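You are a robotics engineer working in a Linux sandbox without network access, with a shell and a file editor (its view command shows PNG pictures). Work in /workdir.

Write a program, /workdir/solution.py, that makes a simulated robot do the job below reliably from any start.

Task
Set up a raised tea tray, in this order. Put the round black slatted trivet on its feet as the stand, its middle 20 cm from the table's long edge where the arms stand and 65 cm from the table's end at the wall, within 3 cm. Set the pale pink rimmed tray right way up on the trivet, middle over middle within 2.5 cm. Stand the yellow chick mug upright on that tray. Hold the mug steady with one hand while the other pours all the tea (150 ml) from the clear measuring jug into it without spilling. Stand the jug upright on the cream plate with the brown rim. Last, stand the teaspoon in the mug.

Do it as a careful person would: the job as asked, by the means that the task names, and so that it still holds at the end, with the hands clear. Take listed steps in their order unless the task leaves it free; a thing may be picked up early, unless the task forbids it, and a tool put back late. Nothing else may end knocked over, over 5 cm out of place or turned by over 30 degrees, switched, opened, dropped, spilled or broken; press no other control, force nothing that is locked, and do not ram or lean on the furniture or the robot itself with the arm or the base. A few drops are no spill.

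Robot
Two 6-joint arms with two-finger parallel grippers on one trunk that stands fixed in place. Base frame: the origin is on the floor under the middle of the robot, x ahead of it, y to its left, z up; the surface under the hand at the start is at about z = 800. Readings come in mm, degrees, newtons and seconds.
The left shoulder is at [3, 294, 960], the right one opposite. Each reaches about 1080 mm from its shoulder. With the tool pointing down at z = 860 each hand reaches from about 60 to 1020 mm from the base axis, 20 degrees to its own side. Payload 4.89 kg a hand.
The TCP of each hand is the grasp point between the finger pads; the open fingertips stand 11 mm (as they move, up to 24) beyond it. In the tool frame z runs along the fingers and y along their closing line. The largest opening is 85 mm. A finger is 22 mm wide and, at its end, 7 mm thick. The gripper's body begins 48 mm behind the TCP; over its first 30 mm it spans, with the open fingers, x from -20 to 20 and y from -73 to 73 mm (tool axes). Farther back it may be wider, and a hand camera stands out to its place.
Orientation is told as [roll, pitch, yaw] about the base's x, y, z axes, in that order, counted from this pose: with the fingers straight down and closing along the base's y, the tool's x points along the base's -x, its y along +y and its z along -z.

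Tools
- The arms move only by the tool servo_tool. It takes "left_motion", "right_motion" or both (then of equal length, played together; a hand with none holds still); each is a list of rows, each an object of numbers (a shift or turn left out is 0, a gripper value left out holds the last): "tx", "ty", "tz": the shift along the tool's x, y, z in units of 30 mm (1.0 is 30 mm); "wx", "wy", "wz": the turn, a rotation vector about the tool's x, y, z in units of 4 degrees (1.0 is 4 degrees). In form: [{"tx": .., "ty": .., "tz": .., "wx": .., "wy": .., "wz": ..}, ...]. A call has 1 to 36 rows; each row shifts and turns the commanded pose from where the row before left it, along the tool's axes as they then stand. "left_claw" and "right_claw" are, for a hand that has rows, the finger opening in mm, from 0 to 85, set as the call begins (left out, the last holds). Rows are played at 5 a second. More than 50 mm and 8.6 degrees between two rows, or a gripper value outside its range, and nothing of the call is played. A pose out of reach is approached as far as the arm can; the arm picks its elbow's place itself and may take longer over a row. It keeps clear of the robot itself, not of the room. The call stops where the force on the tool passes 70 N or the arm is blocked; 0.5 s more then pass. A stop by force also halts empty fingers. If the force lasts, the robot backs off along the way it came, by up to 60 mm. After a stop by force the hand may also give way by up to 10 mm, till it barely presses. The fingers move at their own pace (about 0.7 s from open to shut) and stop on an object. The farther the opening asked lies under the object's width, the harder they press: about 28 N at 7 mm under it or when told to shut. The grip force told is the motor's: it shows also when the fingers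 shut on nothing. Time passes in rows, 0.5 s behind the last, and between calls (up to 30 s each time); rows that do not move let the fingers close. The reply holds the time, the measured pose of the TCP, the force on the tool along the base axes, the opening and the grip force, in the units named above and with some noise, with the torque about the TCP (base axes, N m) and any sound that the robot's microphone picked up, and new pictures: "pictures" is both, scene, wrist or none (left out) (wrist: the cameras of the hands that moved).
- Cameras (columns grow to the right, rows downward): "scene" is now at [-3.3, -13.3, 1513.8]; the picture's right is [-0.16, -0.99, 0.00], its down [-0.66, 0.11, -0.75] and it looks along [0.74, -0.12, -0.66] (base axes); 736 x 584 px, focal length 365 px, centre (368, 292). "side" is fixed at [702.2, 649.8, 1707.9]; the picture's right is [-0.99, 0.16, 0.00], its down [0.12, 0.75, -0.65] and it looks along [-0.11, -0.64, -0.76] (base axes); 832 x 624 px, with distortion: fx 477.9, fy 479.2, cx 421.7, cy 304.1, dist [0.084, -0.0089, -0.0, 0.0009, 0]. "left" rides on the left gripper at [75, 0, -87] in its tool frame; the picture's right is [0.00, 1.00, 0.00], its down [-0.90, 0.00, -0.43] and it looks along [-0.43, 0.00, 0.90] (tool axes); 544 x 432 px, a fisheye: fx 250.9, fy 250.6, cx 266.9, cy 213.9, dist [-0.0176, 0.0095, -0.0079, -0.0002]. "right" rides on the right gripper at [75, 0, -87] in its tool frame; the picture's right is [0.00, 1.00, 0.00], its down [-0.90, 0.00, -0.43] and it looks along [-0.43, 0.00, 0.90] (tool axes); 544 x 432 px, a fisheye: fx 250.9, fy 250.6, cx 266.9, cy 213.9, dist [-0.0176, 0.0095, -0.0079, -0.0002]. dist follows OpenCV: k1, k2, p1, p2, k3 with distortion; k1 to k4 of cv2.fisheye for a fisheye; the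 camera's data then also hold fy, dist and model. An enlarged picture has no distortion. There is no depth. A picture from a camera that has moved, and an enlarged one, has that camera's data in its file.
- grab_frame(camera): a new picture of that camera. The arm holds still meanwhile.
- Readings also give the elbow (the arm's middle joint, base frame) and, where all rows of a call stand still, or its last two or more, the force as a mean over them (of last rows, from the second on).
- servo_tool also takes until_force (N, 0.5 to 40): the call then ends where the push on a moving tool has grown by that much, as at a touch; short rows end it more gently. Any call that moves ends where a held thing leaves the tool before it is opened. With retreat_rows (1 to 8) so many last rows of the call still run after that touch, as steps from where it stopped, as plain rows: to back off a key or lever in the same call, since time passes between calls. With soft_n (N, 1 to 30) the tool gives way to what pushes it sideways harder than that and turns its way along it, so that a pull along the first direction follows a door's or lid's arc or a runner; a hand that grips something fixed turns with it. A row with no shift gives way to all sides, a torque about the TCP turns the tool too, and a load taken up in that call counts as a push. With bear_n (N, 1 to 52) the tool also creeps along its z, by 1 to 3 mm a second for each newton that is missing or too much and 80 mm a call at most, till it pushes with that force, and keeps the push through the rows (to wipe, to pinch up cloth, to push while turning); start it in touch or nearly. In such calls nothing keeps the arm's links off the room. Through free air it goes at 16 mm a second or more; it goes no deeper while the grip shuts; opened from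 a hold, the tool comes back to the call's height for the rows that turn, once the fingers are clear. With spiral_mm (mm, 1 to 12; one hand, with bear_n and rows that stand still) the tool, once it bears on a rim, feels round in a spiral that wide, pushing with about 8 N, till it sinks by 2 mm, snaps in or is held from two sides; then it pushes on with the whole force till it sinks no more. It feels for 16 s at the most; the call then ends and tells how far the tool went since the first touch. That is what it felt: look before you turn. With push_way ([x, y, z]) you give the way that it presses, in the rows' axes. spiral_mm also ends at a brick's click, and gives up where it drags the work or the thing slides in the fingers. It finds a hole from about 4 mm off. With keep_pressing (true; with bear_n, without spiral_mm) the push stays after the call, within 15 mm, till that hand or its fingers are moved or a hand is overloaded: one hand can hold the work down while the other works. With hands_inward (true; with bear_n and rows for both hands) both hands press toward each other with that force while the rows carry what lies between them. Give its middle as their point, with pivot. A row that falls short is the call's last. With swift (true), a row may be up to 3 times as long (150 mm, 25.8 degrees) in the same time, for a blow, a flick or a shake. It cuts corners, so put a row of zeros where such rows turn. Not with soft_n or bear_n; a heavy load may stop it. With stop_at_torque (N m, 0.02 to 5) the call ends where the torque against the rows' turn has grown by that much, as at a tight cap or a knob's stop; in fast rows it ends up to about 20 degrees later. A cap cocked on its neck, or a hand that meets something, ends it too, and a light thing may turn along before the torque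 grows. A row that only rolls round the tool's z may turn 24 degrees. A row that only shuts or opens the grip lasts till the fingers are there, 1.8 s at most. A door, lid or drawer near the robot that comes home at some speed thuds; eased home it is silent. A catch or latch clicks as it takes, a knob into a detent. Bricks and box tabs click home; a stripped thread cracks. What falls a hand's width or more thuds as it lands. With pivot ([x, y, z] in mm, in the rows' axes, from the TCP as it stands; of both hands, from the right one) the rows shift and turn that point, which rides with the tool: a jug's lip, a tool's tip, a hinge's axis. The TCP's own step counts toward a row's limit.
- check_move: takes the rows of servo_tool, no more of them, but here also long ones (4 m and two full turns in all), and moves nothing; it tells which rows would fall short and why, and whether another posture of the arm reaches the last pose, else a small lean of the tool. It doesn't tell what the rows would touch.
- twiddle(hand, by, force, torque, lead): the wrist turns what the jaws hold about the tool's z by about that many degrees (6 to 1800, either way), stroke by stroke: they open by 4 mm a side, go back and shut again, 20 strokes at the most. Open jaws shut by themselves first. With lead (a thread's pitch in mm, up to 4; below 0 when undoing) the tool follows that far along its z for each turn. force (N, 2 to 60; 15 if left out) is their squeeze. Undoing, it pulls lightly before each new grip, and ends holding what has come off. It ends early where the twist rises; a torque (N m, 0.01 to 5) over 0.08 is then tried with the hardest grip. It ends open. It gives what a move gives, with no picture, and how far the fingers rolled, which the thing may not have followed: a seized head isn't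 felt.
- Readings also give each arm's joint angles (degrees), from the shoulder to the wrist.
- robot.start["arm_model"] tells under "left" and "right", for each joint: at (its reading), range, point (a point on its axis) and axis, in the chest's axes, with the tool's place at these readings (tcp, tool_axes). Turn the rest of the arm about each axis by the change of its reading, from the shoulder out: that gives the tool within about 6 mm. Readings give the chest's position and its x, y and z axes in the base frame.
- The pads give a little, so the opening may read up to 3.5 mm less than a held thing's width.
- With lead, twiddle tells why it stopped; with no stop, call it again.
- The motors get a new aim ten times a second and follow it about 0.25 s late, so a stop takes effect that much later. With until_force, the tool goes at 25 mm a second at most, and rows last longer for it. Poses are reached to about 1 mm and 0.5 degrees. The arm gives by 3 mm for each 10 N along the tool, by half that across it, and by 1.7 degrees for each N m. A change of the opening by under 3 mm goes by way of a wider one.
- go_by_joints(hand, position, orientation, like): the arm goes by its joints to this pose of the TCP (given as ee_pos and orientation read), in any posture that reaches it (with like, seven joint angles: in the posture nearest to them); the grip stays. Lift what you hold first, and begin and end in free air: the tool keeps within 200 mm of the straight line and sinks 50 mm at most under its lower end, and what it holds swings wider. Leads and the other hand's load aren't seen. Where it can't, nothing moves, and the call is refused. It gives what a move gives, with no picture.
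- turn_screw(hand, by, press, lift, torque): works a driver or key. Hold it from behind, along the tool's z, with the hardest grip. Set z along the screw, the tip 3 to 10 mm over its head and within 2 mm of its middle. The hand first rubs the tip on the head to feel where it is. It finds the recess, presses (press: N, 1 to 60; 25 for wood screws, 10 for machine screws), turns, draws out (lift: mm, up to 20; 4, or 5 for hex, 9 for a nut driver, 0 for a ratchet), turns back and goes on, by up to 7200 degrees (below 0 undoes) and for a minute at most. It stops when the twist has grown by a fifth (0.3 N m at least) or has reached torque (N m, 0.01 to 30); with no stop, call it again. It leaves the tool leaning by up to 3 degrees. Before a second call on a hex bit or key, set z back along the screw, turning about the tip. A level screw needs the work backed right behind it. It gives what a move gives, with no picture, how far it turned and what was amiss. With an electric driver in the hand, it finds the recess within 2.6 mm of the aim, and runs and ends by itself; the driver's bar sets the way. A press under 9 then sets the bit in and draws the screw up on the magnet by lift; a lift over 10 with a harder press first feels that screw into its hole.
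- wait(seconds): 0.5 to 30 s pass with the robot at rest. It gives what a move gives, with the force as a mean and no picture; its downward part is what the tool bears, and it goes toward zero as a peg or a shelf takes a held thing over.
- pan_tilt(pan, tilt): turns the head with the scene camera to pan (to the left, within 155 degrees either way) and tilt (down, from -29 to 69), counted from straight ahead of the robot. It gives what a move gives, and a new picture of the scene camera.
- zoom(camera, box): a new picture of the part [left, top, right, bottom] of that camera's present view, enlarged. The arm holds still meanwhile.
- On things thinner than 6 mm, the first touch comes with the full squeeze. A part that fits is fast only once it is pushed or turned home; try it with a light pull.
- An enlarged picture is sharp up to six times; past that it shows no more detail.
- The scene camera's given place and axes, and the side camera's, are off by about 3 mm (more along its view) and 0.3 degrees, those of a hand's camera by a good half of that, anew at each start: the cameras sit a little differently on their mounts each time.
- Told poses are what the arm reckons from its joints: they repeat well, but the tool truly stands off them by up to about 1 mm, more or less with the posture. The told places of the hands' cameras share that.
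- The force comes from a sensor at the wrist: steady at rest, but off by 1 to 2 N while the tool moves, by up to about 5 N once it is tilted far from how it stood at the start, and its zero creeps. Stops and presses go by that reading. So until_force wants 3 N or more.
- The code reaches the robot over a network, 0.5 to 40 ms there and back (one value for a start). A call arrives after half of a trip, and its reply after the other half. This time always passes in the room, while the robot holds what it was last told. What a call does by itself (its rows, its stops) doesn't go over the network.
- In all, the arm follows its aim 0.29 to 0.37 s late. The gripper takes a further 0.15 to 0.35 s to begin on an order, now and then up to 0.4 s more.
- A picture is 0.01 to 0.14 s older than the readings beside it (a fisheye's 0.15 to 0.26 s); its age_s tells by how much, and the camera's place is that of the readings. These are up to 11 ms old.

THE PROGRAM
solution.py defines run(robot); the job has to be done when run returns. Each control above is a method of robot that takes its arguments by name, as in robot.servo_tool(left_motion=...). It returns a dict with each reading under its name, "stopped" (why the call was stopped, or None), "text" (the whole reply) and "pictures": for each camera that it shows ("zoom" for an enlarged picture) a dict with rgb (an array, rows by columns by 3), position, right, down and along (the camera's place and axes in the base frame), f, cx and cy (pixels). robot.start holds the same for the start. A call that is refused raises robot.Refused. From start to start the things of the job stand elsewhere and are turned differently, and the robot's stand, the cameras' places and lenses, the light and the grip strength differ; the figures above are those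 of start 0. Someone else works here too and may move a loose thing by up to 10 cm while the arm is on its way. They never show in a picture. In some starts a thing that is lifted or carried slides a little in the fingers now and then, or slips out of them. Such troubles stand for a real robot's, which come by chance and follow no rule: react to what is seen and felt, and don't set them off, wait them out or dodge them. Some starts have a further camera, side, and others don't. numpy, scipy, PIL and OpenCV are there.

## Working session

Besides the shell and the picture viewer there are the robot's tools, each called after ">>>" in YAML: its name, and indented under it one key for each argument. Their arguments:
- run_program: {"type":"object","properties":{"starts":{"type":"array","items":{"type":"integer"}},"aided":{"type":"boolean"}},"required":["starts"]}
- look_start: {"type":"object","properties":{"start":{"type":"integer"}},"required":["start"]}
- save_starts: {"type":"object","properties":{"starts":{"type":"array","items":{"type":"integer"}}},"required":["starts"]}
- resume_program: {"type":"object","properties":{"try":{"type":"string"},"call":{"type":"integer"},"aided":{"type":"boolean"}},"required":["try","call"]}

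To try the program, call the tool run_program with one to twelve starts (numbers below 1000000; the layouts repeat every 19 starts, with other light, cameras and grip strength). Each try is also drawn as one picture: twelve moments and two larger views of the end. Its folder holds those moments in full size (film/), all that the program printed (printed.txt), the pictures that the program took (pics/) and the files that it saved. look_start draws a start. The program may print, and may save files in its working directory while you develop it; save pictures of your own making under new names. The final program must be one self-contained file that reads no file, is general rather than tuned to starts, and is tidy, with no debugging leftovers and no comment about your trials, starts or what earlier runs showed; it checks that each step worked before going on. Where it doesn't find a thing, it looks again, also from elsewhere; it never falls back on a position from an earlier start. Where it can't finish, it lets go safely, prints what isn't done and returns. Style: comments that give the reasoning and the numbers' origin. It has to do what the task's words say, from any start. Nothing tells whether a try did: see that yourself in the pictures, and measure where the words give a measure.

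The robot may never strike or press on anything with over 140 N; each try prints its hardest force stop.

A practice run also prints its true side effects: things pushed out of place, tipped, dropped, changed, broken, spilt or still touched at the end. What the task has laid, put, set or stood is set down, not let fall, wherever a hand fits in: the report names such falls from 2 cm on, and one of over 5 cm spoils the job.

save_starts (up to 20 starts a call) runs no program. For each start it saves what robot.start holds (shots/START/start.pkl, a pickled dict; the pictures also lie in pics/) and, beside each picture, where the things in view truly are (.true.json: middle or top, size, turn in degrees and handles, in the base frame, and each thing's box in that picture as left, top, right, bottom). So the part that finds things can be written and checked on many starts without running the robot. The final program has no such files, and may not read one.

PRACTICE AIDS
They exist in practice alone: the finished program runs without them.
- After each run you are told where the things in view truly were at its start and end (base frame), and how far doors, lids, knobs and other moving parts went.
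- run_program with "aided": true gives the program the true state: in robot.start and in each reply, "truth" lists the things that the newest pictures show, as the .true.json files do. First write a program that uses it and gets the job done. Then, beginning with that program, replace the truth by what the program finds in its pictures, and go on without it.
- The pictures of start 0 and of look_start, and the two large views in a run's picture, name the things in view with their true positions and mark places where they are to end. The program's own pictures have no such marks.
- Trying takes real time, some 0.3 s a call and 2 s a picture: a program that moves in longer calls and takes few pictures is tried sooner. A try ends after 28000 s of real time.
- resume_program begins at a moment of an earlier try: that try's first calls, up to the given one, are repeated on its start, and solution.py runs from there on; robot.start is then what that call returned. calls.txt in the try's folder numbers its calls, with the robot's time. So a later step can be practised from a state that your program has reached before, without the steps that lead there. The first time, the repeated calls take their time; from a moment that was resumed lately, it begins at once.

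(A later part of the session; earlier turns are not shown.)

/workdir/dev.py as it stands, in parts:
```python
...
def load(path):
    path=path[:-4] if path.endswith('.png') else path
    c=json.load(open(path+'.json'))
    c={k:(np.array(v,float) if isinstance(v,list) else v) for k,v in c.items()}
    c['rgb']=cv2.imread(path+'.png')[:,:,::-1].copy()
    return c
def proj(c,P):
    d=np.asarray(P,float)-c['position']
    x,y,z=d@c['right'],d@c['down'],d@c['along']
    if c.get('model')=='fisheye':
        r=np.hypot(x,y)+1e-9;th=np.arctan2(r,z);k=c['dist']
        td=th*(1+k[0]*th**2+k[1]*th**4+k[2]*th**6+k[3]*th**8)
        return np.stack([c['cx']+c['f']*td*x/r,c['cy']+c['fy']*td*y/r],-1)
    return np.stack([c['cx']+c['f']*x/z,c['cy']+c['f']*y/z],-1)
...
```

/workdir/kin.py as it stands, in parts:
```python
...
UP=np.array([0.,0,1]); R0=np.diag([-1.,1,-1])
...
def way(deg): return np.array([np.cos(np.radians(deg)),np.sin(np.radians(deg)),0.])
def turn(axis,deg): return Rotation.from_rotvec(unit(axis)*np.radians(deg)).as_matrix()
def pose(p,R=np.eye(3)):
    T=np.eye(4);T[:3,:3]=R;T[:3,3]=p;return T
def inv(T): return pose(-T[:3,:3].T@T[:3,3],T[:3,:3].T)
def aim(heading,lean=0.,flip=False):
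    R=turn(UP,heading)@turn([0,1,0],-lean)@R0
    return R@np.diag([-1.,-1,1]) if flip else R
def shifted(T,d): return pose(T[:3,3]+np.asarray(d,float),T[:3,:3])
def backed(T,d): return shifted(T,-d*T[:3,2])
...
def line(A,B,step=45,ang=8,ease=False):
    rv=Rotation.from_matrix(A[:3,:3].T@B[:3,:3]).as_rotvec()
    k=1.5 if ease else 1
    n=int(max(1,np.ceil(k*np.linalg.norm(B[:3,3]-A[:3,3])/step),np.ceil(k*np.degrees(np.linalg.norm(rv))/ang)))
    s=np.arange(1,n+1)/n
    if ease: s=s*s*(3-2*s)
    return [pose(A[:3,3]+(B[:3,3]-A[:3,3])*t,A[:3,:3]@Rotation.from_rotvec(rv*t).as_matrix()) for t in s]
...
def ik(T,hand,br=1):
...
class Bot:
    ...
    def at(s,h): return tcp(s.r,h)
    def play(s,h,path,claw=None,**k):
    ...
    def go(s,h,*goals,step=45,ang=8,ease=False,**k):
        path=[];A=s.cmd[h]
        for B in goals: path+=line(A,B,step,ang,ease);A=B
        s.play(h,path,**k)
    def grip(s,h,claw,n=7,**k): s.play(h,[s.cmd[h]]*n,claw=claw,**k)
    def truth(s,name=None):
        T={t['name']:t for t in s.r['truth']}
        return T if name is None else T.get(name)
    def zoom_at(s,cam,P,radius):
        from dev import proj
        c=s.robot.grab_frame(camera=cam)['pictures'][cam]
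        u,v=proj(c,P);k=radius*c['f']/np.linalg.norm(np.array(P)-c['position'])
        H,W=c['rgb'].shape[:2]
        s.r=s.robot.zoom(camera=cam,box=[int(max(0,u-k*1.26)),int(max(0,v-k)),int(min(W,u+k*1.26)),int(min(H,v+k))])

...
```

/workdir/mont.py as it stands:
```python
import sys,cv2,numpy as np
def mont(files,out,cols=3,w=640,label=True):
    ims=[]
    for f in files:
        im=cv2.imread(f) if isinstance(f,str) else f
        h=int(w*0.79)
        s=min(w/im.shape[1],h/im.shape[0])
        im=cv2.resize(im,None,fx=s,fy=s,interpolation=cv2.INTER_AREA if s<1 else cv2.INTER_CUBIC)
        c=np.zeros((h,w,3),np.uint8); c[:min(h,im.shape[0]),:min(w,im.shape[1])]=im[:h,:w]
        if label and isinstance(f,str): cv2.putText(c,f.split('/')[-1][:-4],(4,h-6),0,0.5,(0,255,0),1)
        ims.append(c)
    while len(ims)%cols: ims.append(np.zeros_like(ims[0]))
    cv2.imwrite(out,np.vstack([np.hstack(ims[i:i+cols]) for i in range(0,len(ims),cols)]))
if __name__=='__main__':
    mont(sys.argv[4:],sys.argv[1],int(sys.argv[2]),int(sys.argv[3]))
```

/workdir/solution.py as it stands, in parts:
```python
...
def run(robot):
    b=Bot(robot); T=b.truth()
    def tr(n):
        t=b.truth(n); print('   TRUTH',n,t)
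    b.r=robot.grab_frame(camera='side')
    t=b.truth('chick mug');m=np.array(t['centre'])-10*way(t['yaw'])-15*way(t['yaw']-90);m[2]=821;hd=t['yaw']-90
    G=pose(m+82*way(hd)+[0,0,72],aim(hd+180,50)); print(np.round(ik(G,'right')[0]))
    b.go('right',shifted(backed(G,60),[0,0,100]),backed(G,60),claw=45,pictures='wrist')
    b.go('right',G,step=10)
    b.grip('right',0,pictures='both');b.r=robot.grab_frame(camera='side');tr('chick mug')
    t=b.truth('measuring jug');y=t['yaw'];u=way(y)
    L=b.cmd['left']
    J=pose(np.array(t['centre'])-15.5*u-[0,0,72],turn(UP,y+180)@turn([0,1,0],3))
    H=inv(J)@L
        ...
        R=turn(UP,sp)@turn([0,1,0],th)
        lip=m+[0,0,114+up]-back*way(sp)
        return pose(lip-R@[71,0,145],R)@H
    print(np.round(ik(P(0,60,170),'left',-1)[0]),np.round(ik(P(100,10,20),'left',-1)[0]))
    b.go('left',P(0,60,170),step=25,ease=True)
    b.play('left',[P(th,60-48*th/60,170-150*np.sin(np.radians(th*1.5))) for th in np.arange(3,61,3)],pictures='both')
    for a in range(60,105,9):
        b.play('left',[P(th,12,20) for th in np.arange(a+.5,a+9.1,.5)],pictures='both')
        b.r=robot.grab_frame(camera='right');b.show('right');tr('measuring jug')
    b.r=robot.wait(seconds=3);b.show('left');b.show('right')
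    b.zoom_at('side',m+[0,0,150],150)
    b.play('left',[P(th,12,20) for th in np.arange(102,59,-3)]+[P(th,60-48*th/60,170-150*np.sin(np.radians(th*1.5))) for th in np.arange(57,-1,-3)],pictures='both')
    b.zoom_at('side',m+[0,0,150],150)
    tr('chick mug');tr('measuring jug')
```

View /workdir/view/a.png

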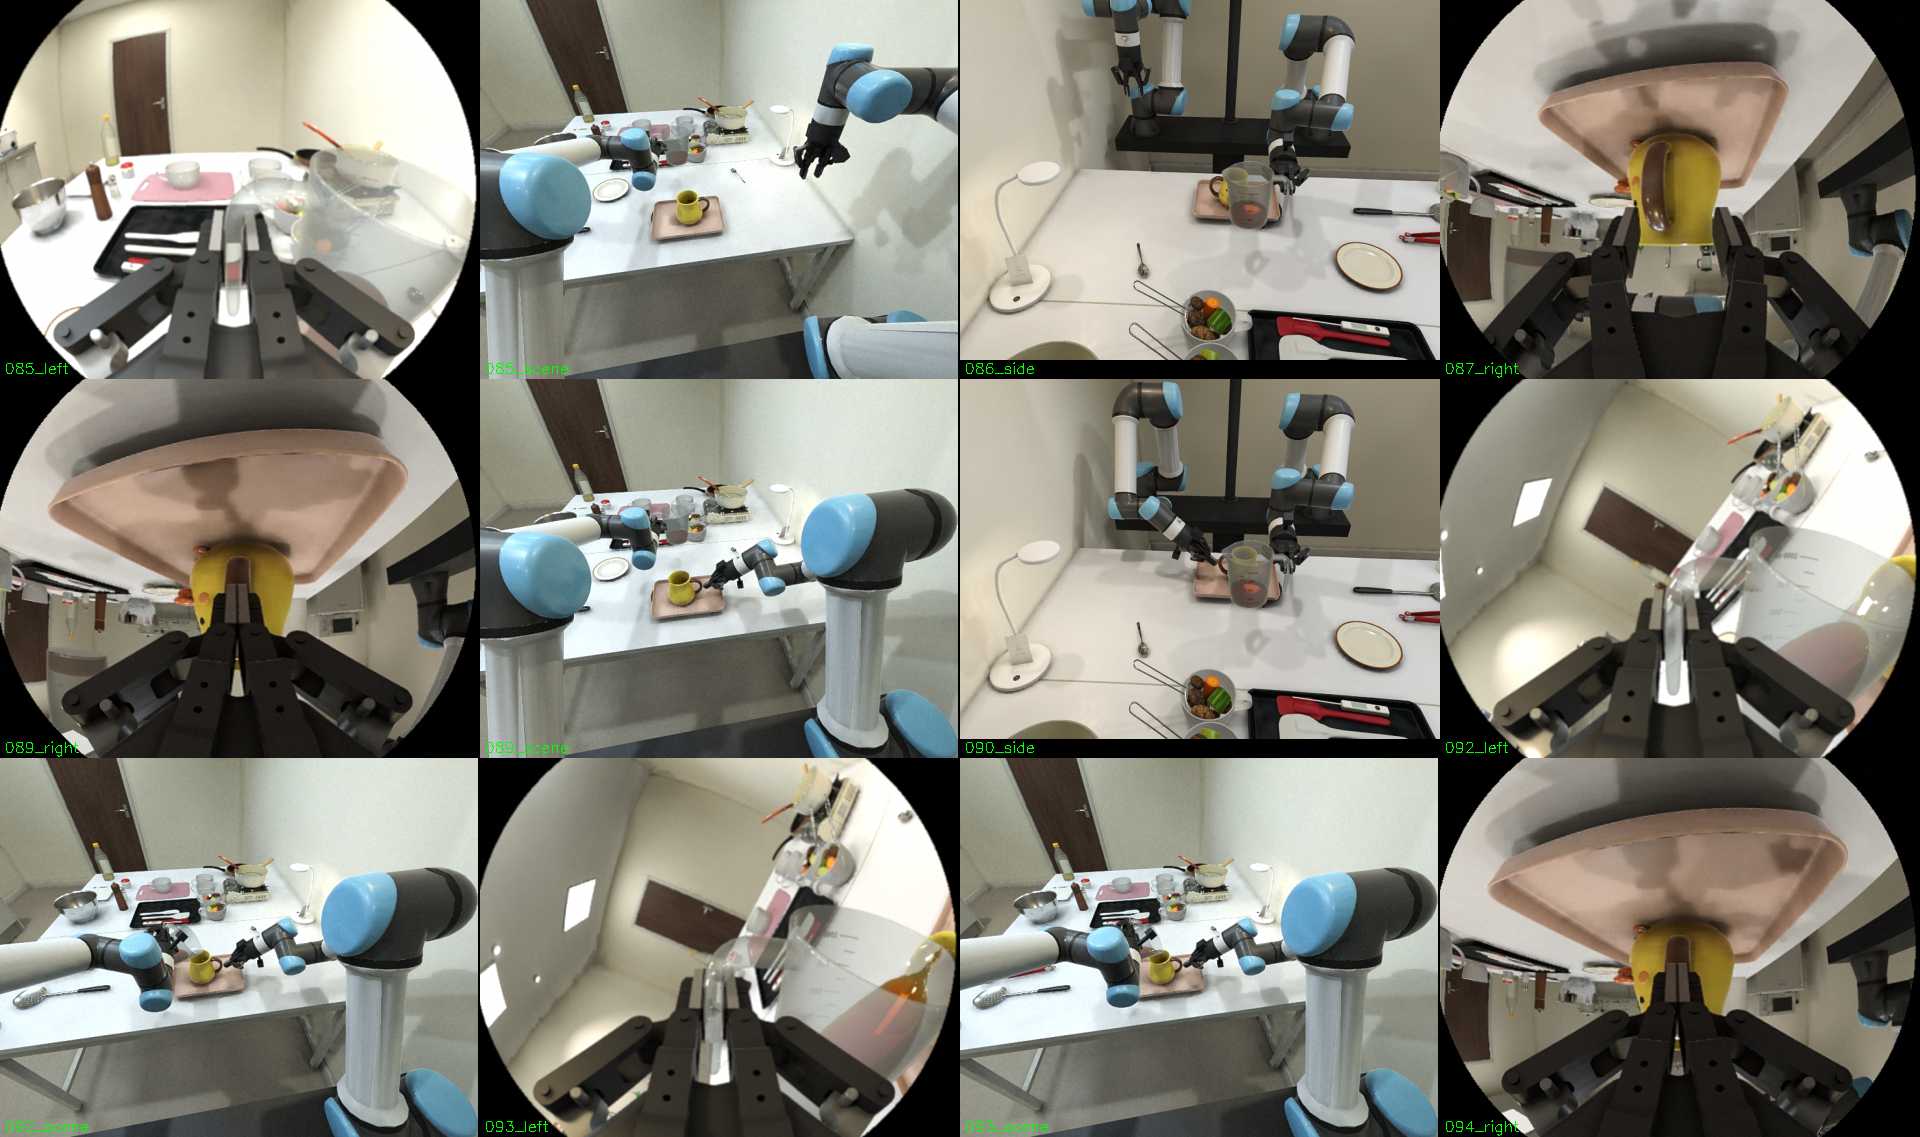

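```bash
cd /workdir; python3 - <<'E'
from dev import *
from kin import *
ims=[]
for f in ['086_side','087_right','089_right']:
    c=load('runs/009_start9/pics/'+f);im=c['rgb'][:,:,::-1].copy()
    for (ce,y,col) in [([638,-4],-10,(255,0,0)),([633,27],-17,(0,0,255))]:
        m=np.array([*ce,821.])-10*way(y)-15*way(y-90)
        P=[m+42*way(a)+[0,0,114] for a in range(0,360,10)]+[m+way(y-90)*(55+30*np.cos(a))+[0,0,65+38*np.sin(a)] for a in np.linspace(-1.5,1.5,12)]
        for u,v in proj(c,P): cv2.circle(im,(int(u),int(v)),1,col,-1)
    ims.append(im)
from mont import mont
mont(ims,'view/a.png',3,640)
E
```

```text
(no output)
```

View /workdir/view/a.png

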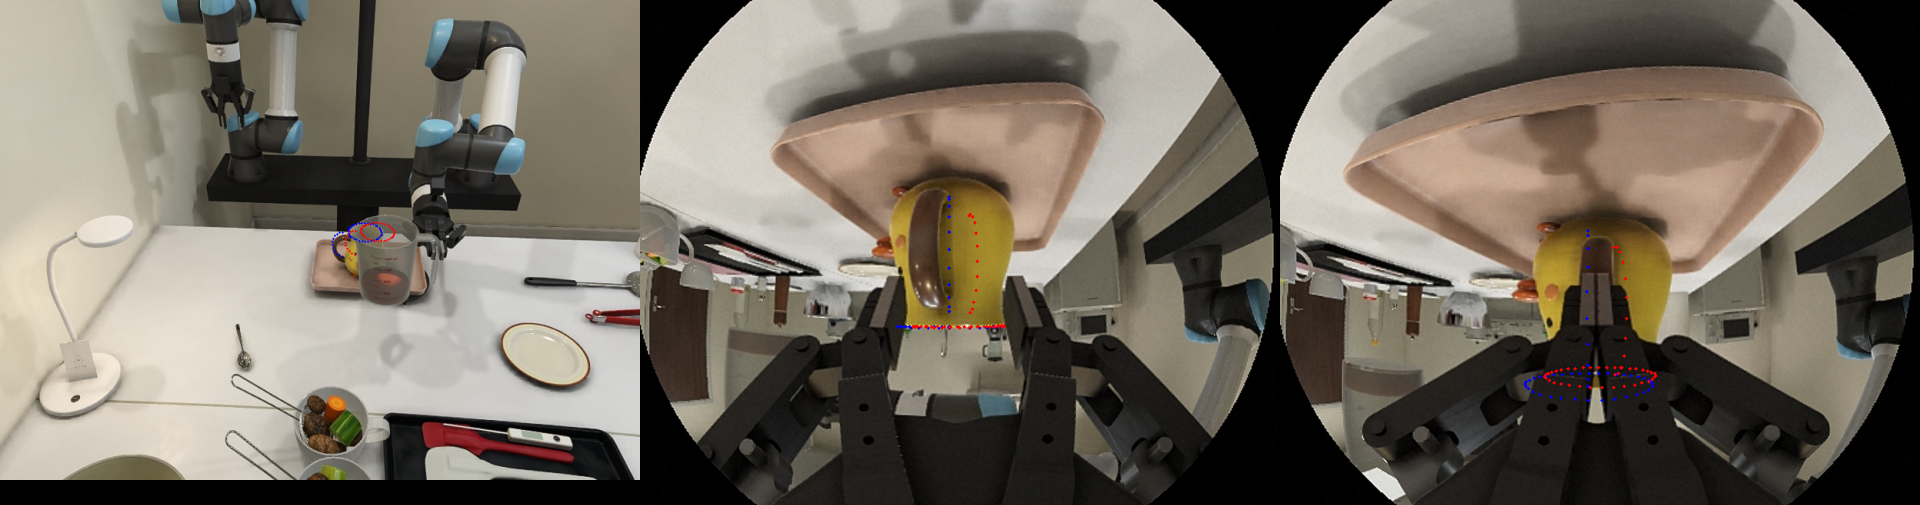

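```bash
cd /workdir; sed -i "s/hd=t\['yaw'\]-90/hd=t['yaw']-77.4/; s/b.r=robot.grab_frame(camera='right');b.show('right');tr('measuring jug')/b.show('right');b.r=robot.grab_frame(camera='side');tr('measuring jug')/" solution.py
python3 - <<'E'
s=open('/workdir/kin.py').read()
s=s.replace("        r=s.r\n","        r=s.r\n        if 'clock' not in r: return\n")
open('/workdir/kin.py','w').write(s)
E
```

```text
(no output)
```

>>> resume_program:
  try: "008_start9"
  call: 66
  aided: true

```text
start 9: the program ran to its end; ended at 162 s after 23 calls; force stops 0; side effects: chick mug is still touched; measuring jug is still touched; picture: runs/010_start9/film.png
truly, at the start (base frame, mm): trivet middle [657.0, 91.0, 809.0], turned 82.0 degrees; back table top [740.0, 134.0, 800.0], turned 90.0 degrees; small tray middle [535.0, -295.0, 810.0], turned 90.0 degrees; chick mug middle [828.0, -500.0, 857.0], turned -58.0 degrees; measuring jug middle [868.0, 57.0, 872.0], turned 88.0 degrees; side plate middle [884.0, 390.0, 809.0], turned 66.0 degrees; teaspoon middle [904.0, -261.0, 807.0], turned 21.0 degrees
truly, at the end (base frame, mm): trivet middle [661.0, 90.0, 809.0], turned 82.0 degrees; back table top [740.0, 134.0, 800.0], turned 90.0 degrees; small tray middle [631.0, 21.0, 828.0], turned 90.0 degrees; chick mug middle [638.0, -4.0, 878.0], turned -10.0 degrees; measuring jug middle [630.0, 163.0, 1032.0], turned 90.0 degrees; side plate middle [884.0, 390.0, 809.0], turned 66.0 degrees; teaspoon middle [904.0, -261.0, 807.0], turned 21.0 degrees; skimmer middle [640.0, 600.0, 809.0], turned 90.0 degrees
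truly, parts that move: thermometer button slides from 0 (shut) to 2 (open) mm: -0 at the start, -0 to -0 on the way, -0 at the end
 145.0], 'yaw': 91.0, 'tilt': 68, 'foot_top_z': [904.0, 1121.0], 'handles': [[630.0, 147.0, 1089.0]]}
 l 137.4 [620.7, 102.3, 1113.1] [-93.3, 15.0, 90.0] F [3.3, 0.5, -1.1] M [-0.08, 0.1, -0.04] gap 9.6 34.6
 r 137.4 [633.8, -68.1, 893.9] [0.2, -50.2, 92.5] F [-1.4, -2.6, 1.8] M [0.01, -0.22, -0.16] gap 17.7 34.7
   TRUTH measuring jug {'name': 'measuring jug', 'centre': [631.0, 115.0, 1027.0], 'size': [173.0, 120.0, 145.0], 'yaw': 93.0, 'tilt': 77, 'foot_top_z': [926.0, 1129.0], 'handles': [[630.0, 125.0, 1107.0]]}
 l 141.8 [620.7, 75.7, 1123.5] [-92.9, 5.9, 90.2] F [2.9, 0.5, -0.9] M [-0.07, 0.03, -0.04] gap 9.6 35.2
 r 141.8 [633.7, -68.1, 893.9] [0.3, -50.2, 92.5] F [-1.2, -2.3, 1.5] M [0.03, -0.21, -0.13] gap 17.7 35.1
   TRUTH measuring jug {'name': 'measuring jug', 'centre': [631.0, 102.0, 1041.0], 'size': [173.0, 120.0, 145.0], 'yaw': 97.0, 'tilt': 86, 'foot_top_z': [949.0, 1132.0], 'handles': [[630.0, 100.0, 1121.0]]}
 l 146.1 [620.3, 49.1, 1129.3] [-93.2, -3.1, 90.0] F [3.4, 0.4, -0.4] M [-0.1, 0.06, -0.04] gap 9.6 35.2
 r 146.1 [633.7, -68.1, 893.9] [0.2, -50.2, 92.5] F [-1.4, -2.3, 1.6] M [0.02, -0.21, -0.16] gap 17.7 34.9
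   TRUTH measuring jug {'name': 'measuring jug', 'centre': [631.0, 88.0, 1052.0], 'size': [173.0, 120.0, 145.0], 'yaw': -98.0, 'tilt': 95, 'foot_top_z': [958.0, 1145.0], 'handles': [[630.0, 73.0, 1131.0]]}
 l 150.5 [619.6, 21.5, 1131.2] [-93.1, -12.1, 89.8] F [3.2, 1.0, -0.8] M [-0.11, 0.03, -0.12] gap 9.6 34.6
 r 150.5 [633.7, -68.1, 893.9] [0.3, -50.2, 92.5] F [-1.7, -2.2, 1.7] M [0.0, -0.21, -0.17] gap 17.7 34.6
   TRUTH measuring jug {'name': 'measuring jug', 'centre': [630.0, 71.0, 1061.0], 'size': [173.0, 120.0, 145.0], 'yaw': -93.0, 'tilt': 104, 'foot_top_z': [959.0, 1163.0], 'handles': [[629.0, 45.0, 1137.0]]}
 l 154.0 [619.7, 21.5, 1131.1] [-93.1, -12.1, 89.8] F [3.3, 1.0, -1.0] M [-0.12, 0.01, -0.13] gap 9.6 34.6
 r 154.0 [633.7, -68.1, 893.9] [0.3, -50.2, 92.5] F [-1.7, -2.3, 1.5] M [0.02, -0.21, -0.16] gap 17.7 34.8
 l 161.8 [621.0, 244.1, 1063.2] [90.9, 87.5, -86.7] F [3.2, -0.3, -0.6] M [0.09, 0.07, 0.09] gap 9.6 34.1
   TRUTH chick mug {'name': 'chick mug', 'centre': [638.0, -4.0, 878.0], 'size': [129.0, 139.0, 114.0], 'yaw': -10.0, 'tilt': 0, 'foot_top_z': [821.0, 935.0], 'handles': [[634.0, -67.0, 886.0]]}
   TRUTH measuring jug {'name': 'measuring jug', 'centre': [630.0, 163.0, 1032.0], 'size': [173.0, 120.0, 145.0], 'yaw': 90.0, 'tilt': 3, 'foot_top_z': [956.0, 1108.0], 'handles': [[630.0, 244.0, 1039.0]]}
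```

```bash
cd /workdir; cut -c1-150 runs/010_start9/printed.txt | head -12;  P=runs/010_start9/pics; python3 mont.py view/a.png 5 384 $(ls $P/*left.png | tail -7) $P/*zoom.png $(ls $P/*right.png | tail -1)
```

```text
[  3.  30.   0. 105. 136.  40. -89.]
 r 115.1 [636.1, -113.8, 932.9] [0.3, -50.2, 92.6] F [-1.4, -2.8, 1.8] M [0.01, -0.19, -0.15] gap 44.7 0.1
 r 117.2 [633.6, -68.2, 893.8] [0.3, -50.2, 92.5] F [-1.4, -2.8, 1.9] M [0.02, -0.21, -0.14] gap 44.7 0.1
 r 119.9 [633.7, -68.1, 893.9] [0.2, -50.2, 92.6] F [-1.7, -3.0, 1.7] M [0.04, -0.23, -0.15] gap 17.7 34.8
   TRUTH chick mug {'name': 'chick mug', 'centre': [638.0, -4.0, 878.0], 'size': [129.0, 139.0, 114.0], 'yaw': -10.0, 'tilt': 0, 'foot_top_z': [821.0,
[   9.    3.    0.  121.   34. -102.    3.] [  35.   16.    0.   97.   26. -124.  -99.]
 l 124.1 [621.2, 242.7, 1061.5] [83.7, 87.3, -93.5] F [3.1, -0.3, -1.7] M [0.23, 0.12, 0.1] gap 9.6 34.5
 l 128.8 [621.0, 145.9, 1081.0] [-93.2, 33.1, 90.2] F [3.1, 0.1, -2.6] M [-0.01, -0.01, 0.03] gap 9.6 34.1
 l 133.1 [620.6, 125.1, 1098.7] [-93.0, 24.1, 89.9] F [3.4, 0.1, -2.4] M [-0.06, 0.02, 0.02] gap 9.6 34.7
 r 133.1 [633.8, -68.1, 893.9] [0.2, -50.2, 92.5] F [-1.7, -2.3, 1.8] M [-0.01, -0.23, -0.17] gap 17.7 35.5
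   TRUTH measuring jug {'name': 'measuring jug', 'centre': [631.0, 124.0, 1012.0], 'size': [173.0, 120.0, 145.0], 'yaw': 91.0, 'tilt': 68, 'foot_top_z
 l 137.4 [620.7, 102.3, 1113.1] [-93.3, 15.0, 90.0] F [3.3, 0.5, -1.1] M [-0.08, 0.1, -0.04] gap 9.6 34.6
```

View /workdir/view/a.png

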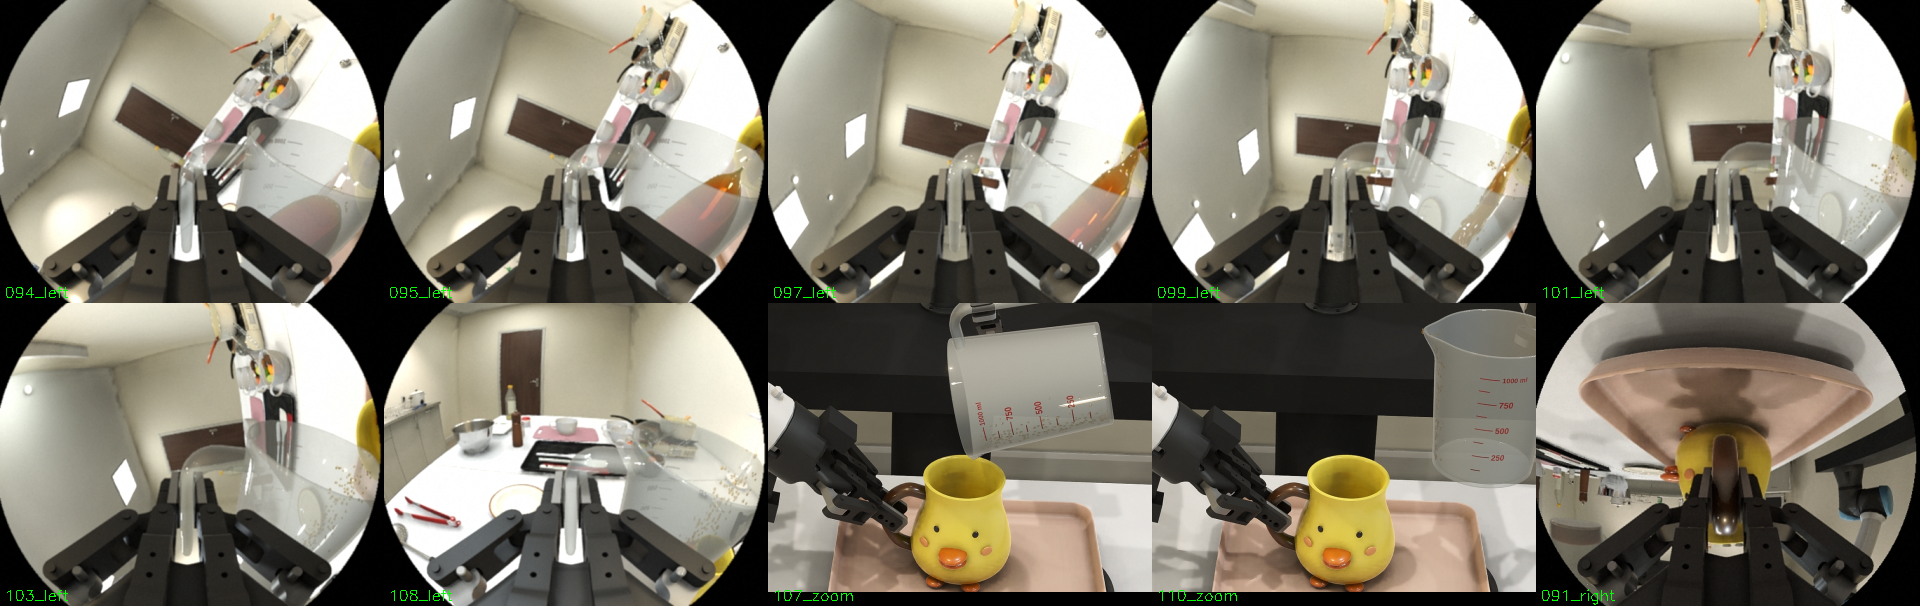

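```bash
cd /workdir; tail -2 runs/010_start9/calls.txt; cat > solution.py <<'E'
import sys; sys.path.insert(0,'/workdir')
from kin import *
def run(robot):
    b=Bot(robot); T=b.truth()
    def tr(n):
        t=b.truth(n); print('   TRUTH',n,t and {k:t[k] for k in('centre','yaw','tilt','foot_top_z')})
    def down(h,d,f=4):
        b.play(h,line(b.cmd[h],shifted(b.cmd[h],[0,0,-d]),3),until_force=f); b.cmd[h]=b.at(h)
    def still(h): b.grip(h,None,3)
    b.r=robot.grab_frame(camera='side');T=b.truth()
    t=T['measuring jug'];y=t['yaw'];u=way(y)
    L=b.cmd['left']
    J=pose(np.array(t['centre'])-15.5*u-[0,0,72],turn(UP,y+180)@turn([0,1,0],3))
    H=inv(J)@L
    b.grip('right',45); b.go('right',backed(b.cmd['right'],70),pose([500,-300,1100],aim(0)))
    p=np.array(T['side plate']['centre']);p[2]=800
    Q=pose(p,turn(UP,-90))@H
    b.go('left',shifted(Q,[0,0,150]),shifted(Q,[0,0,25]),step=30,ease=True);still('left')
    down('left',30); b.r=robot.grab_frame(camera='side');tr('measuring jug')
    b.grip('left',30);tr('measuring jug')
    b.go('left',backed(b.cmd['left'],70),step=10);tr('measuring jug');tr('side plate')
    b.zoom_at('side',p+[0,0,50],130)
    b.go('left',shifted(backed(b.cmd['left'],70),[0,0,200]),pose([450,450,1150],b.cmd['left'][:3,:3]))
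    t=T['teaspoon'];s=np.array(t['centre']);s[2]=800;y=t['yaw']
    for lean in (40,):
        R=aim(y,lean)
        tip=s-42*way(y)+[0,0,1+11*np.sin(np.radians(lean))]
        G=pose(tip-22*R[:,2],R);print(np.round(ik(G,'right')[0]))
        b.go('right',shifted(G,[0,0,100]),shifted(G,[0,0,20]),claw=24,pictures='wrist');still('right')
        down('right',30,3)
        b.go('right',shifted(b.cmd['right'],[0,0,1.5]))
        b.grip('right',0,pictures='wrist');tr('teaspoon')
        G=b.cmd['right']
        b.go('right',shifted(G,[0,0,30]),step=10);tr('teaspoon')
        b.go('right',shifted(G,[0,0,250]),step=30,pictures='wrist');tr('teaspoon')
    H=inv(pose(s+70*way(y)+[0,0,9],turn(UP,y)))@G   # frame at the bowl's tip
    t=T['chick mug'];m=np.array(t['centre'])-10*way(t['yaw'])-15*way(t['yaw']-90);m[2]=821
    Q=pose(m+[0,0,9],turn(UP,225)@turn([0,1,0],90))@H;print(np.round(ik(Q,'right')[0]))
    Q2=pose(m+[0,0,9],turn(UP,45)@turn([0,1,0],90))@H;print(np.round(ik(Q2,'right')[0]))
    b.go('right',shifted(G,[-200,0,300]),pose([600,-200,1150],aim(90)),pose([600,-200,1150],aim(-90)) if 0 else pose([600,-200,1150],aim(170)))
    print(b.r['right_joint angles'])
    b.go('right',pose([600,-200,1150],aim(90)),pose([600,-200,1150],aim(0)),pose([600,-200,1150],aim(-90)),pose([600,-200,1150],aim(-135)))
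    print(b.r['right_joint angles'])
    b.go('right',shifted(Q,[0,0,150]),pictures='wrist');tr('teaspoon')
    b.zoom_at('side',m+[0,0,150],150)
    b.go('right',shifted(Q,[0,0,20]),step=15);still('right')
    down('right',35,3);b.zoom_at('side',m+[0,0,100],120);tr('teaspoon')
    b.grip('right',30);tr('teaspoon')
    b.go('right',backed(b.cmd['right'],80),step=15);b.zoom_at('side',m+[0,0,100],120);tr('teaspoon');tr('chick mug')
E
```

```text
88 161.8 s grab_frame
89 161.9 s zoom
```

```bash
cd /workdir; python3 - <<'E'
s=open('solution.py').read()
import re
a=s.index("    b.go('right',shifted(G,[-200,0,300])"); c=s.index("    print(b.r['right_joint angles'])\n    b.go('right',shifted(Q,[0,0,150])")
s=s[:a]+"    b.go('right',shifted(G,[-200,0,300]),pose([600,-200,1150],aim(-45)),pose([600,-200,1150],aim(-135)))\n"+s[c:]
open('solution.py','w').write(s)
E
```

```text
(no output)
```

>>> resume_program:
  try: "010_start9"
  call: 89
  aided: true

```text
start 9: the program ran to its end; ended at 219 s after 32 calls; force stops 0; side effects: none; picture: runs/011_start9/film.png
truly, at the start (base frame, mm): trivet middle [657.0, 91.0, 809.0], turned 82.0 degrees; back table top [740.0, 134.0, 800.0], turned 90.0 degrees; small tray middle [535.0, -295.0, 810.0], turned 90.0 degrees; chick mug middle [828.0, -500.0, 857.0], turned -58.0 degrees; measuring jug middle [868.0, 57.0, 872.0], turned 88.0 degrees; side plate middle [884.0, 390.0, 809.0], turned 66.0 degrees; teaspoon middle [904.0, -261.0, 807.0], turned 21.0 degrees
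truly, at the end (base frame, mm): trivet middle [661.0, 90.0, 809.0], turned 82.0 degrees; back table top [740.0, 134.0, 800.0], turned 90.0 degrees; small tray middle [631.0, 21.0, 828.0], turned 90.0 degrees; chick mug middle [638.0, -4.0, 878.0], turned -10.0 degrees; measuring jug middle [889.0, 407.0, 877.0], turned 95.0 degrees; side plate middle [884.0, 390.0, 809.0], turned 66.0 degrees; teaspoon middle [905.0, -257.0, 807.0], turned 22.0 degrees; skimmer middle [640.0, 600.0, 809.0], turned 90.0 degrees; kitchen roll middle [500.0, 810.0, 915.0], turned 90.0 degrees
truly, parts that move: thermometer button slides from 0 (shut) to 2 (open) mm: -0 at the start, -0 to -0 on the way, -0 at the end; lamp button slides from 0 (shut) to 2 (open) mm: -0 at the start, -0 to -0 on the way, -0 at the end; lamp head turns from -30 (shut) to 50 (open) degrees: -0.4 at the start, -0.4 to -0.4 on the way, -0.4 at the end
-39.9, 21.4] F [-0.8, 0.5, 1.5] M [-0.13, 0.04, -0.06] gap 23.9 0.1
STOP stopped in row 9 (right hand): the force on the tool changed by as much as was asked; the commanded pose now lies on the row's line, as far along as the tool got 10.8 
 r 191.6 [851.7, -281.8, 825.7] [-0.6, -40.0, 21.3] F [-0.5, 1.2, 1.7] M [-0.15, 0.01, -0.1] gap 23.9 0.1
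 r 192.5 [851.9, -281.8, 826.5] [-0.6, -39.9, 21.4] F [-0.4, 1.0, 0.9] M [-0.18, 0.07, -0.08] gap 23.9 0.0
 r 195.2 [851.7, -281.7, 828.0] [-0.7, -40.0, 21.4] F [-0.6, 0.4, 3.4] M [-0.1, 0.0, -0.08] gap 0.0 26.9
   TRUTH teaspoon {'centre': [905.0, -257.0, 807.0], 'yaw': 22.0, 'tilt': 4, 'foot_top_z': [799.0, 815.0]}
 r 196.5 [851.5, -281.8, 856.8] [-0.6, -39.9, 21.4] F [-0.9, 0.6, 0.3] M [-0.12, -0.04, -0.08] gap 0.0 26.4
   TRUTH teaspoon {'centre': [905.0, -257.0, 807.0], 'yaw': 22.0, 'tilt': 0, 'foot_top_z': [800.0, 814.0]}
 r 198.8 [850.9, -281.7, 1077.0] [-0.6, -39.9, 21.4] F [-0.3, 0.5, 0.7] M [-0.12, 0.04, -0.04] gap 0.0 26.7
   TRUTH teaspoon {'centre': [905.0, -257.0, 807.0], 'yaw': 22.0, 'tilt': 0, 'foot_top_z': [800.0, 814.0]}
[ 19.  25.   0. 116. 188.  70. 162.]
[ 31.  75.   0.   0.  26. 101. -10.]
 r 204.9 [599.2, -200.7, 1150.6] [0.0, -0.1, -134.9] F [-0.3, -0.1, 0.0] M [-0.02, -0.04, 0.02] gap 0.0 26.2
[8.8, 10.2, 0.0, 77.7, 87.8, 90.0, 143.7]
 r 207.0 [616.0, -0.8, 1107.5] [0.0, 50.0, -134.3] F [-1.6, -0.6, 1.1] M [-0.09, -0.07, -0.08] gap 0.0 26.8
   TRUTH teaspoon {'centre': [905.0, -257.0, 807.0], 'yaw': 22.0, 'tilt': 0, 'foot_top_z': [800.0, 814.0]}
 r 209.6 [616.1, -0.8, 977.2] [-0.1, 50.1, -134.3] F [-1.0, -0.8, 1.9] M [-0.15, 0.04, 0.01] gap 0.0 26.1
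 r 210.9 [616.1, -0.8, 976.8] [-0.1, 50.1, -134.3] F [-1.4, -0.5, 1.9] M [-0.17, 0.0, -0.05] gap 0.0 26.3
 r 214.0 [616.1, -0.4, 942.2] [-0.1, 50.1, -134.3] F [-1.2, -0.4, 1.0] M [-0.11, -0.05, -0.05] gap 0.0 26.6
   TRUTH teaspoon {'centre': [905.0, -257.0, 807.0], 'yaw': 22.0, 'tilt': 0, 'foot_top_z': [800.0, 814.0]}
 r 216.7 [616.1, -0.4, 942.1] [-0.1, 50.1, -134.3] F [-1.5, -0.4, 1.4] M [-0.12, -0.04, -0.08] gap 29.9 0.0
   TRUTH teaspoon {'centre': [905.0, -257.0, 807.0], 'yaw': 22.0, 'tilt': 0, 'foot_top_z': [800.0, 814.0]}
 r 218.6 [574.2, -43.4, 992.5] [-0.1, 50.2, -134.3] F [-1.3, -0.1, 1.3] M [-0.13, -0.03, -0.1] gap 29.9 0.1
   TRUTH teaspoon {'centre': [905.0, -257.0, 807.0], 'yaw': 22.0, 'tilt': 0, 'foot_top_z': [800.0, 814.0]}
   TRUTH chick mug {'centre': [638.0, -4.0, 878.0], 'yaw': -10.0, 'tilt': 0, 'foot_top_z': [821.0, 935.0]}
```

```bash
cd /workdir; cut -c1-130 runs/011_start9/printed.txt | head -36;  P=runs/011_start9/pics; python3 mont.py view/a.png 4 480 $P/*zoom.png $(ls $P/*right.png | tail -4)
```

```text
 r 164.4 [633.6, -68.3, 894.0] [0.3, -50.2, 92.5] F [-1.6, -2.0, 1.7] M [-0.01, -0.23, -0.17] gap 45.2 0.0
 r 168.1 [499.0, -299.6, 1099.5] [-0.1, -0.4, 0.1] F [-0.4, -0.2, 0.1] M [0.02, -0.04, 0.02] gap 45.2 0.0
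 l 173.8 [874.5, 491.7, 920.2] [86.8, 84.1, -90.7] F [3.1, -0.2, 0.6] M [0.08, 0.24, 0.08] gap 9.6 34.9
 l 175.1 [874.5, 491.7, 920.5] [86.8, 84.1, -90.7] F [3.1, 0.3, 0.0] M [0.09, 0.16, 0.0] gap 9.6 35.2
STOP stopped in row 7 (left hand): the force on the tool changed by as much as was asked; the commanded pose now lies on the row's
 l 177.0 [874.5, 491.0, 907.5] [86.4, 84.0, -91.1] F [2.8, 0.6, 0.6] M [0.04, 0.13, -0.02] gap 9.6 34.9
   TRUTH measuring jug {'centre': [884.0, 408.0, 881.0], 'yaw': 90.0, 'tilt': 6, 'foot_top_z': [799.0, 963.0]}
 l 179.6 [874.5, 491.0, 907.5] [86.4, 84.0, -91.2] F [2.7, 0.2, 0.9] M [-0.05, 0.03, 0.03] gap 29.6 0.1
   TRUTH measuring jug {'centre': [889.0, 407.0, 877.0], 'yaw': 95.0, 'tilt': 0, 'foot_top_z': [805.0, 950.0]}
 l 181.6 [804.1, 487.8, 908.2] [86.3, 84.0, -91.2] F [2.7, -0.2, 1.1] M [-0.04, 0.08, 0.08] gap 29.6 0.0
   TRUTH measuring jug {'centre': [889.0, 407.0, 877.0], 'yaw': 95.0, 'tilt': 0, 'foot_top_z': [805.0, 950.0]}
   TRUTH side plate {'centre': [884.0, 390.0, 809.0], 'yaw': 66.0, 'tilt': 0, 'foot_top_z': [800.0, 818.0]}
 l 185.1 [449.1, 449.8, 1149.8] [86.3, 84.0, -91.2] F [3.3, -0.2, 1.5] M [-0.04, 0.12, 0.07] gap 29.6 0.1
[ -5.  47.   0.  94. 178.  74. -20.]
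 r 187.9 [852.0, -281.7, 846.4] [-0.7, -40.0, 21.4] F [-1.0, 0.4, 1.0] M [-0.11, -0.05, -0.04] gap 23.9 0.1
 r 189.3 [851.8, -281.8, 846.2] [-0.6, -39.9, 21.4] F [-0.8, 0.5, 1.5] M [-0.13, 0.04, -0.06] gap 23.9 0.1
STOP stopped in row 9 (right hand): the force on the tool changed by as much as was asked; the commanded pose now lies on the row'
 r 191.6 [851.7, -281.8, 825.7] [-0.6, -40.0, 21.3] F [-0.5, 1.2, 1.7] M [-0.15, 0.01, -0.1] gap 23.9 0.1
 r 192.5 [851.9, -281.8, 826.5] [-0.6, -39.9, 21.4] F [-0.4, 1.0, 0.9] M [-0.18, 0.07, -0.08] gap 23.9 0.0
 r 195.2 [851.7, -281.7, 828.0] [-0.7, -40.0, 21.4] F [-0.6, 0.4, 3.4] M [-0.1, 0.0, -0.08] gap 0.0 26.9
   TRUTH teaspoon {'centre': [905.0, -257.0, 807.0], 'yaw': 22.0, 'tilt': 4, 'foot_top_z': [799.0, 815.0]}
 r 196.5 [851.5, -281.8, 856.8] [-0.6, -39.9, 21.4] F [-0.9, 0.6, 0.3] M [-0.12, -0.04, -0.08] gap 0.0 26.4
   TRUTH teaspoon {'centre': [905.0, -257.0, 807.0], 'yaw': 22.0, 'tilt': 0, 'foot_top_z': [800.0, 814.0]}
 r 198.8 [850.9, -281.7, 1077.0] [-0.6, -39.9, 21.4] F [-0.3, 0.5, 0.7] M [-0.12, 0.04, -0.04] gap 0.0 26.7
   TRUTH teaspoon {'centre': [905.0, -257.0, 807.0], 'yaw': 22.0, 'tilt': 0, 'foot_top_z': [800.0, 814.0]}
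[ 19.  25.   0. 116. 188.  70. 162.]
[ 31.  75.   0.   0.  26. 101. -10.]
 r 204.9 [599.2, -200.7, 1150.6] [0.0, -0.1, -134.9] F [-0.3, -0.1, 0.0] M [-0.02, -0.04, 0.02] gap 0.0 26.2
[8.8, 10.2, 0.0, 77.7, 87.8, 90.0, 143.7]
 r 207.0 [616.0, -0.8, 1107.5] [0.0, 50.0, -134.3] F [-1.6, -0.6, 1.1] M [-0.09, -0.07, -0.08] gap 0.0 26.8
   TRUTH teaspoon {'centre': [905.0, -257.0, 807.0], 'yaw': 22.0, 'tilt': 0, 'foot_top_z': [800.0, 814.0]}
 r 209.6 [616.1, -0.8, 977.2] [-0.1, 50.1, -134.3] F [-1.0, -0.8, 1.9] M [-0.15, 0.04, 0.01] gap 0.0 26.1
 r 210.9 [616.1, -0.8, 976.8] [-0.1, 50.1, -134.3] F [-1.4, -0.5, 1.9] M [-0.17, 0.0, -0.05] gap 0.0 26.3
 r 214.0 [616.1, -0.4, 942.2] [-0.1, 50.1, -134.3] F [-1.2, -0.4, 1.0] M [-0.11, -0.05, -0.05] gap 0.0 26.6
   TRUTH teaspoon {'centre': [905.0, -257.0, 807.0], 'yaw': 22.0, 'tilt': 0, 'foot_top_z': [800.0, 814.0]}
 r 216.7 [616.1, -0.4, 942.1] [-0.1, 50.1, -134.3] F [-1.5, -0.4, 1.4] M [-0.12, -0.04, -0.08] gap 29.9 0.0
```

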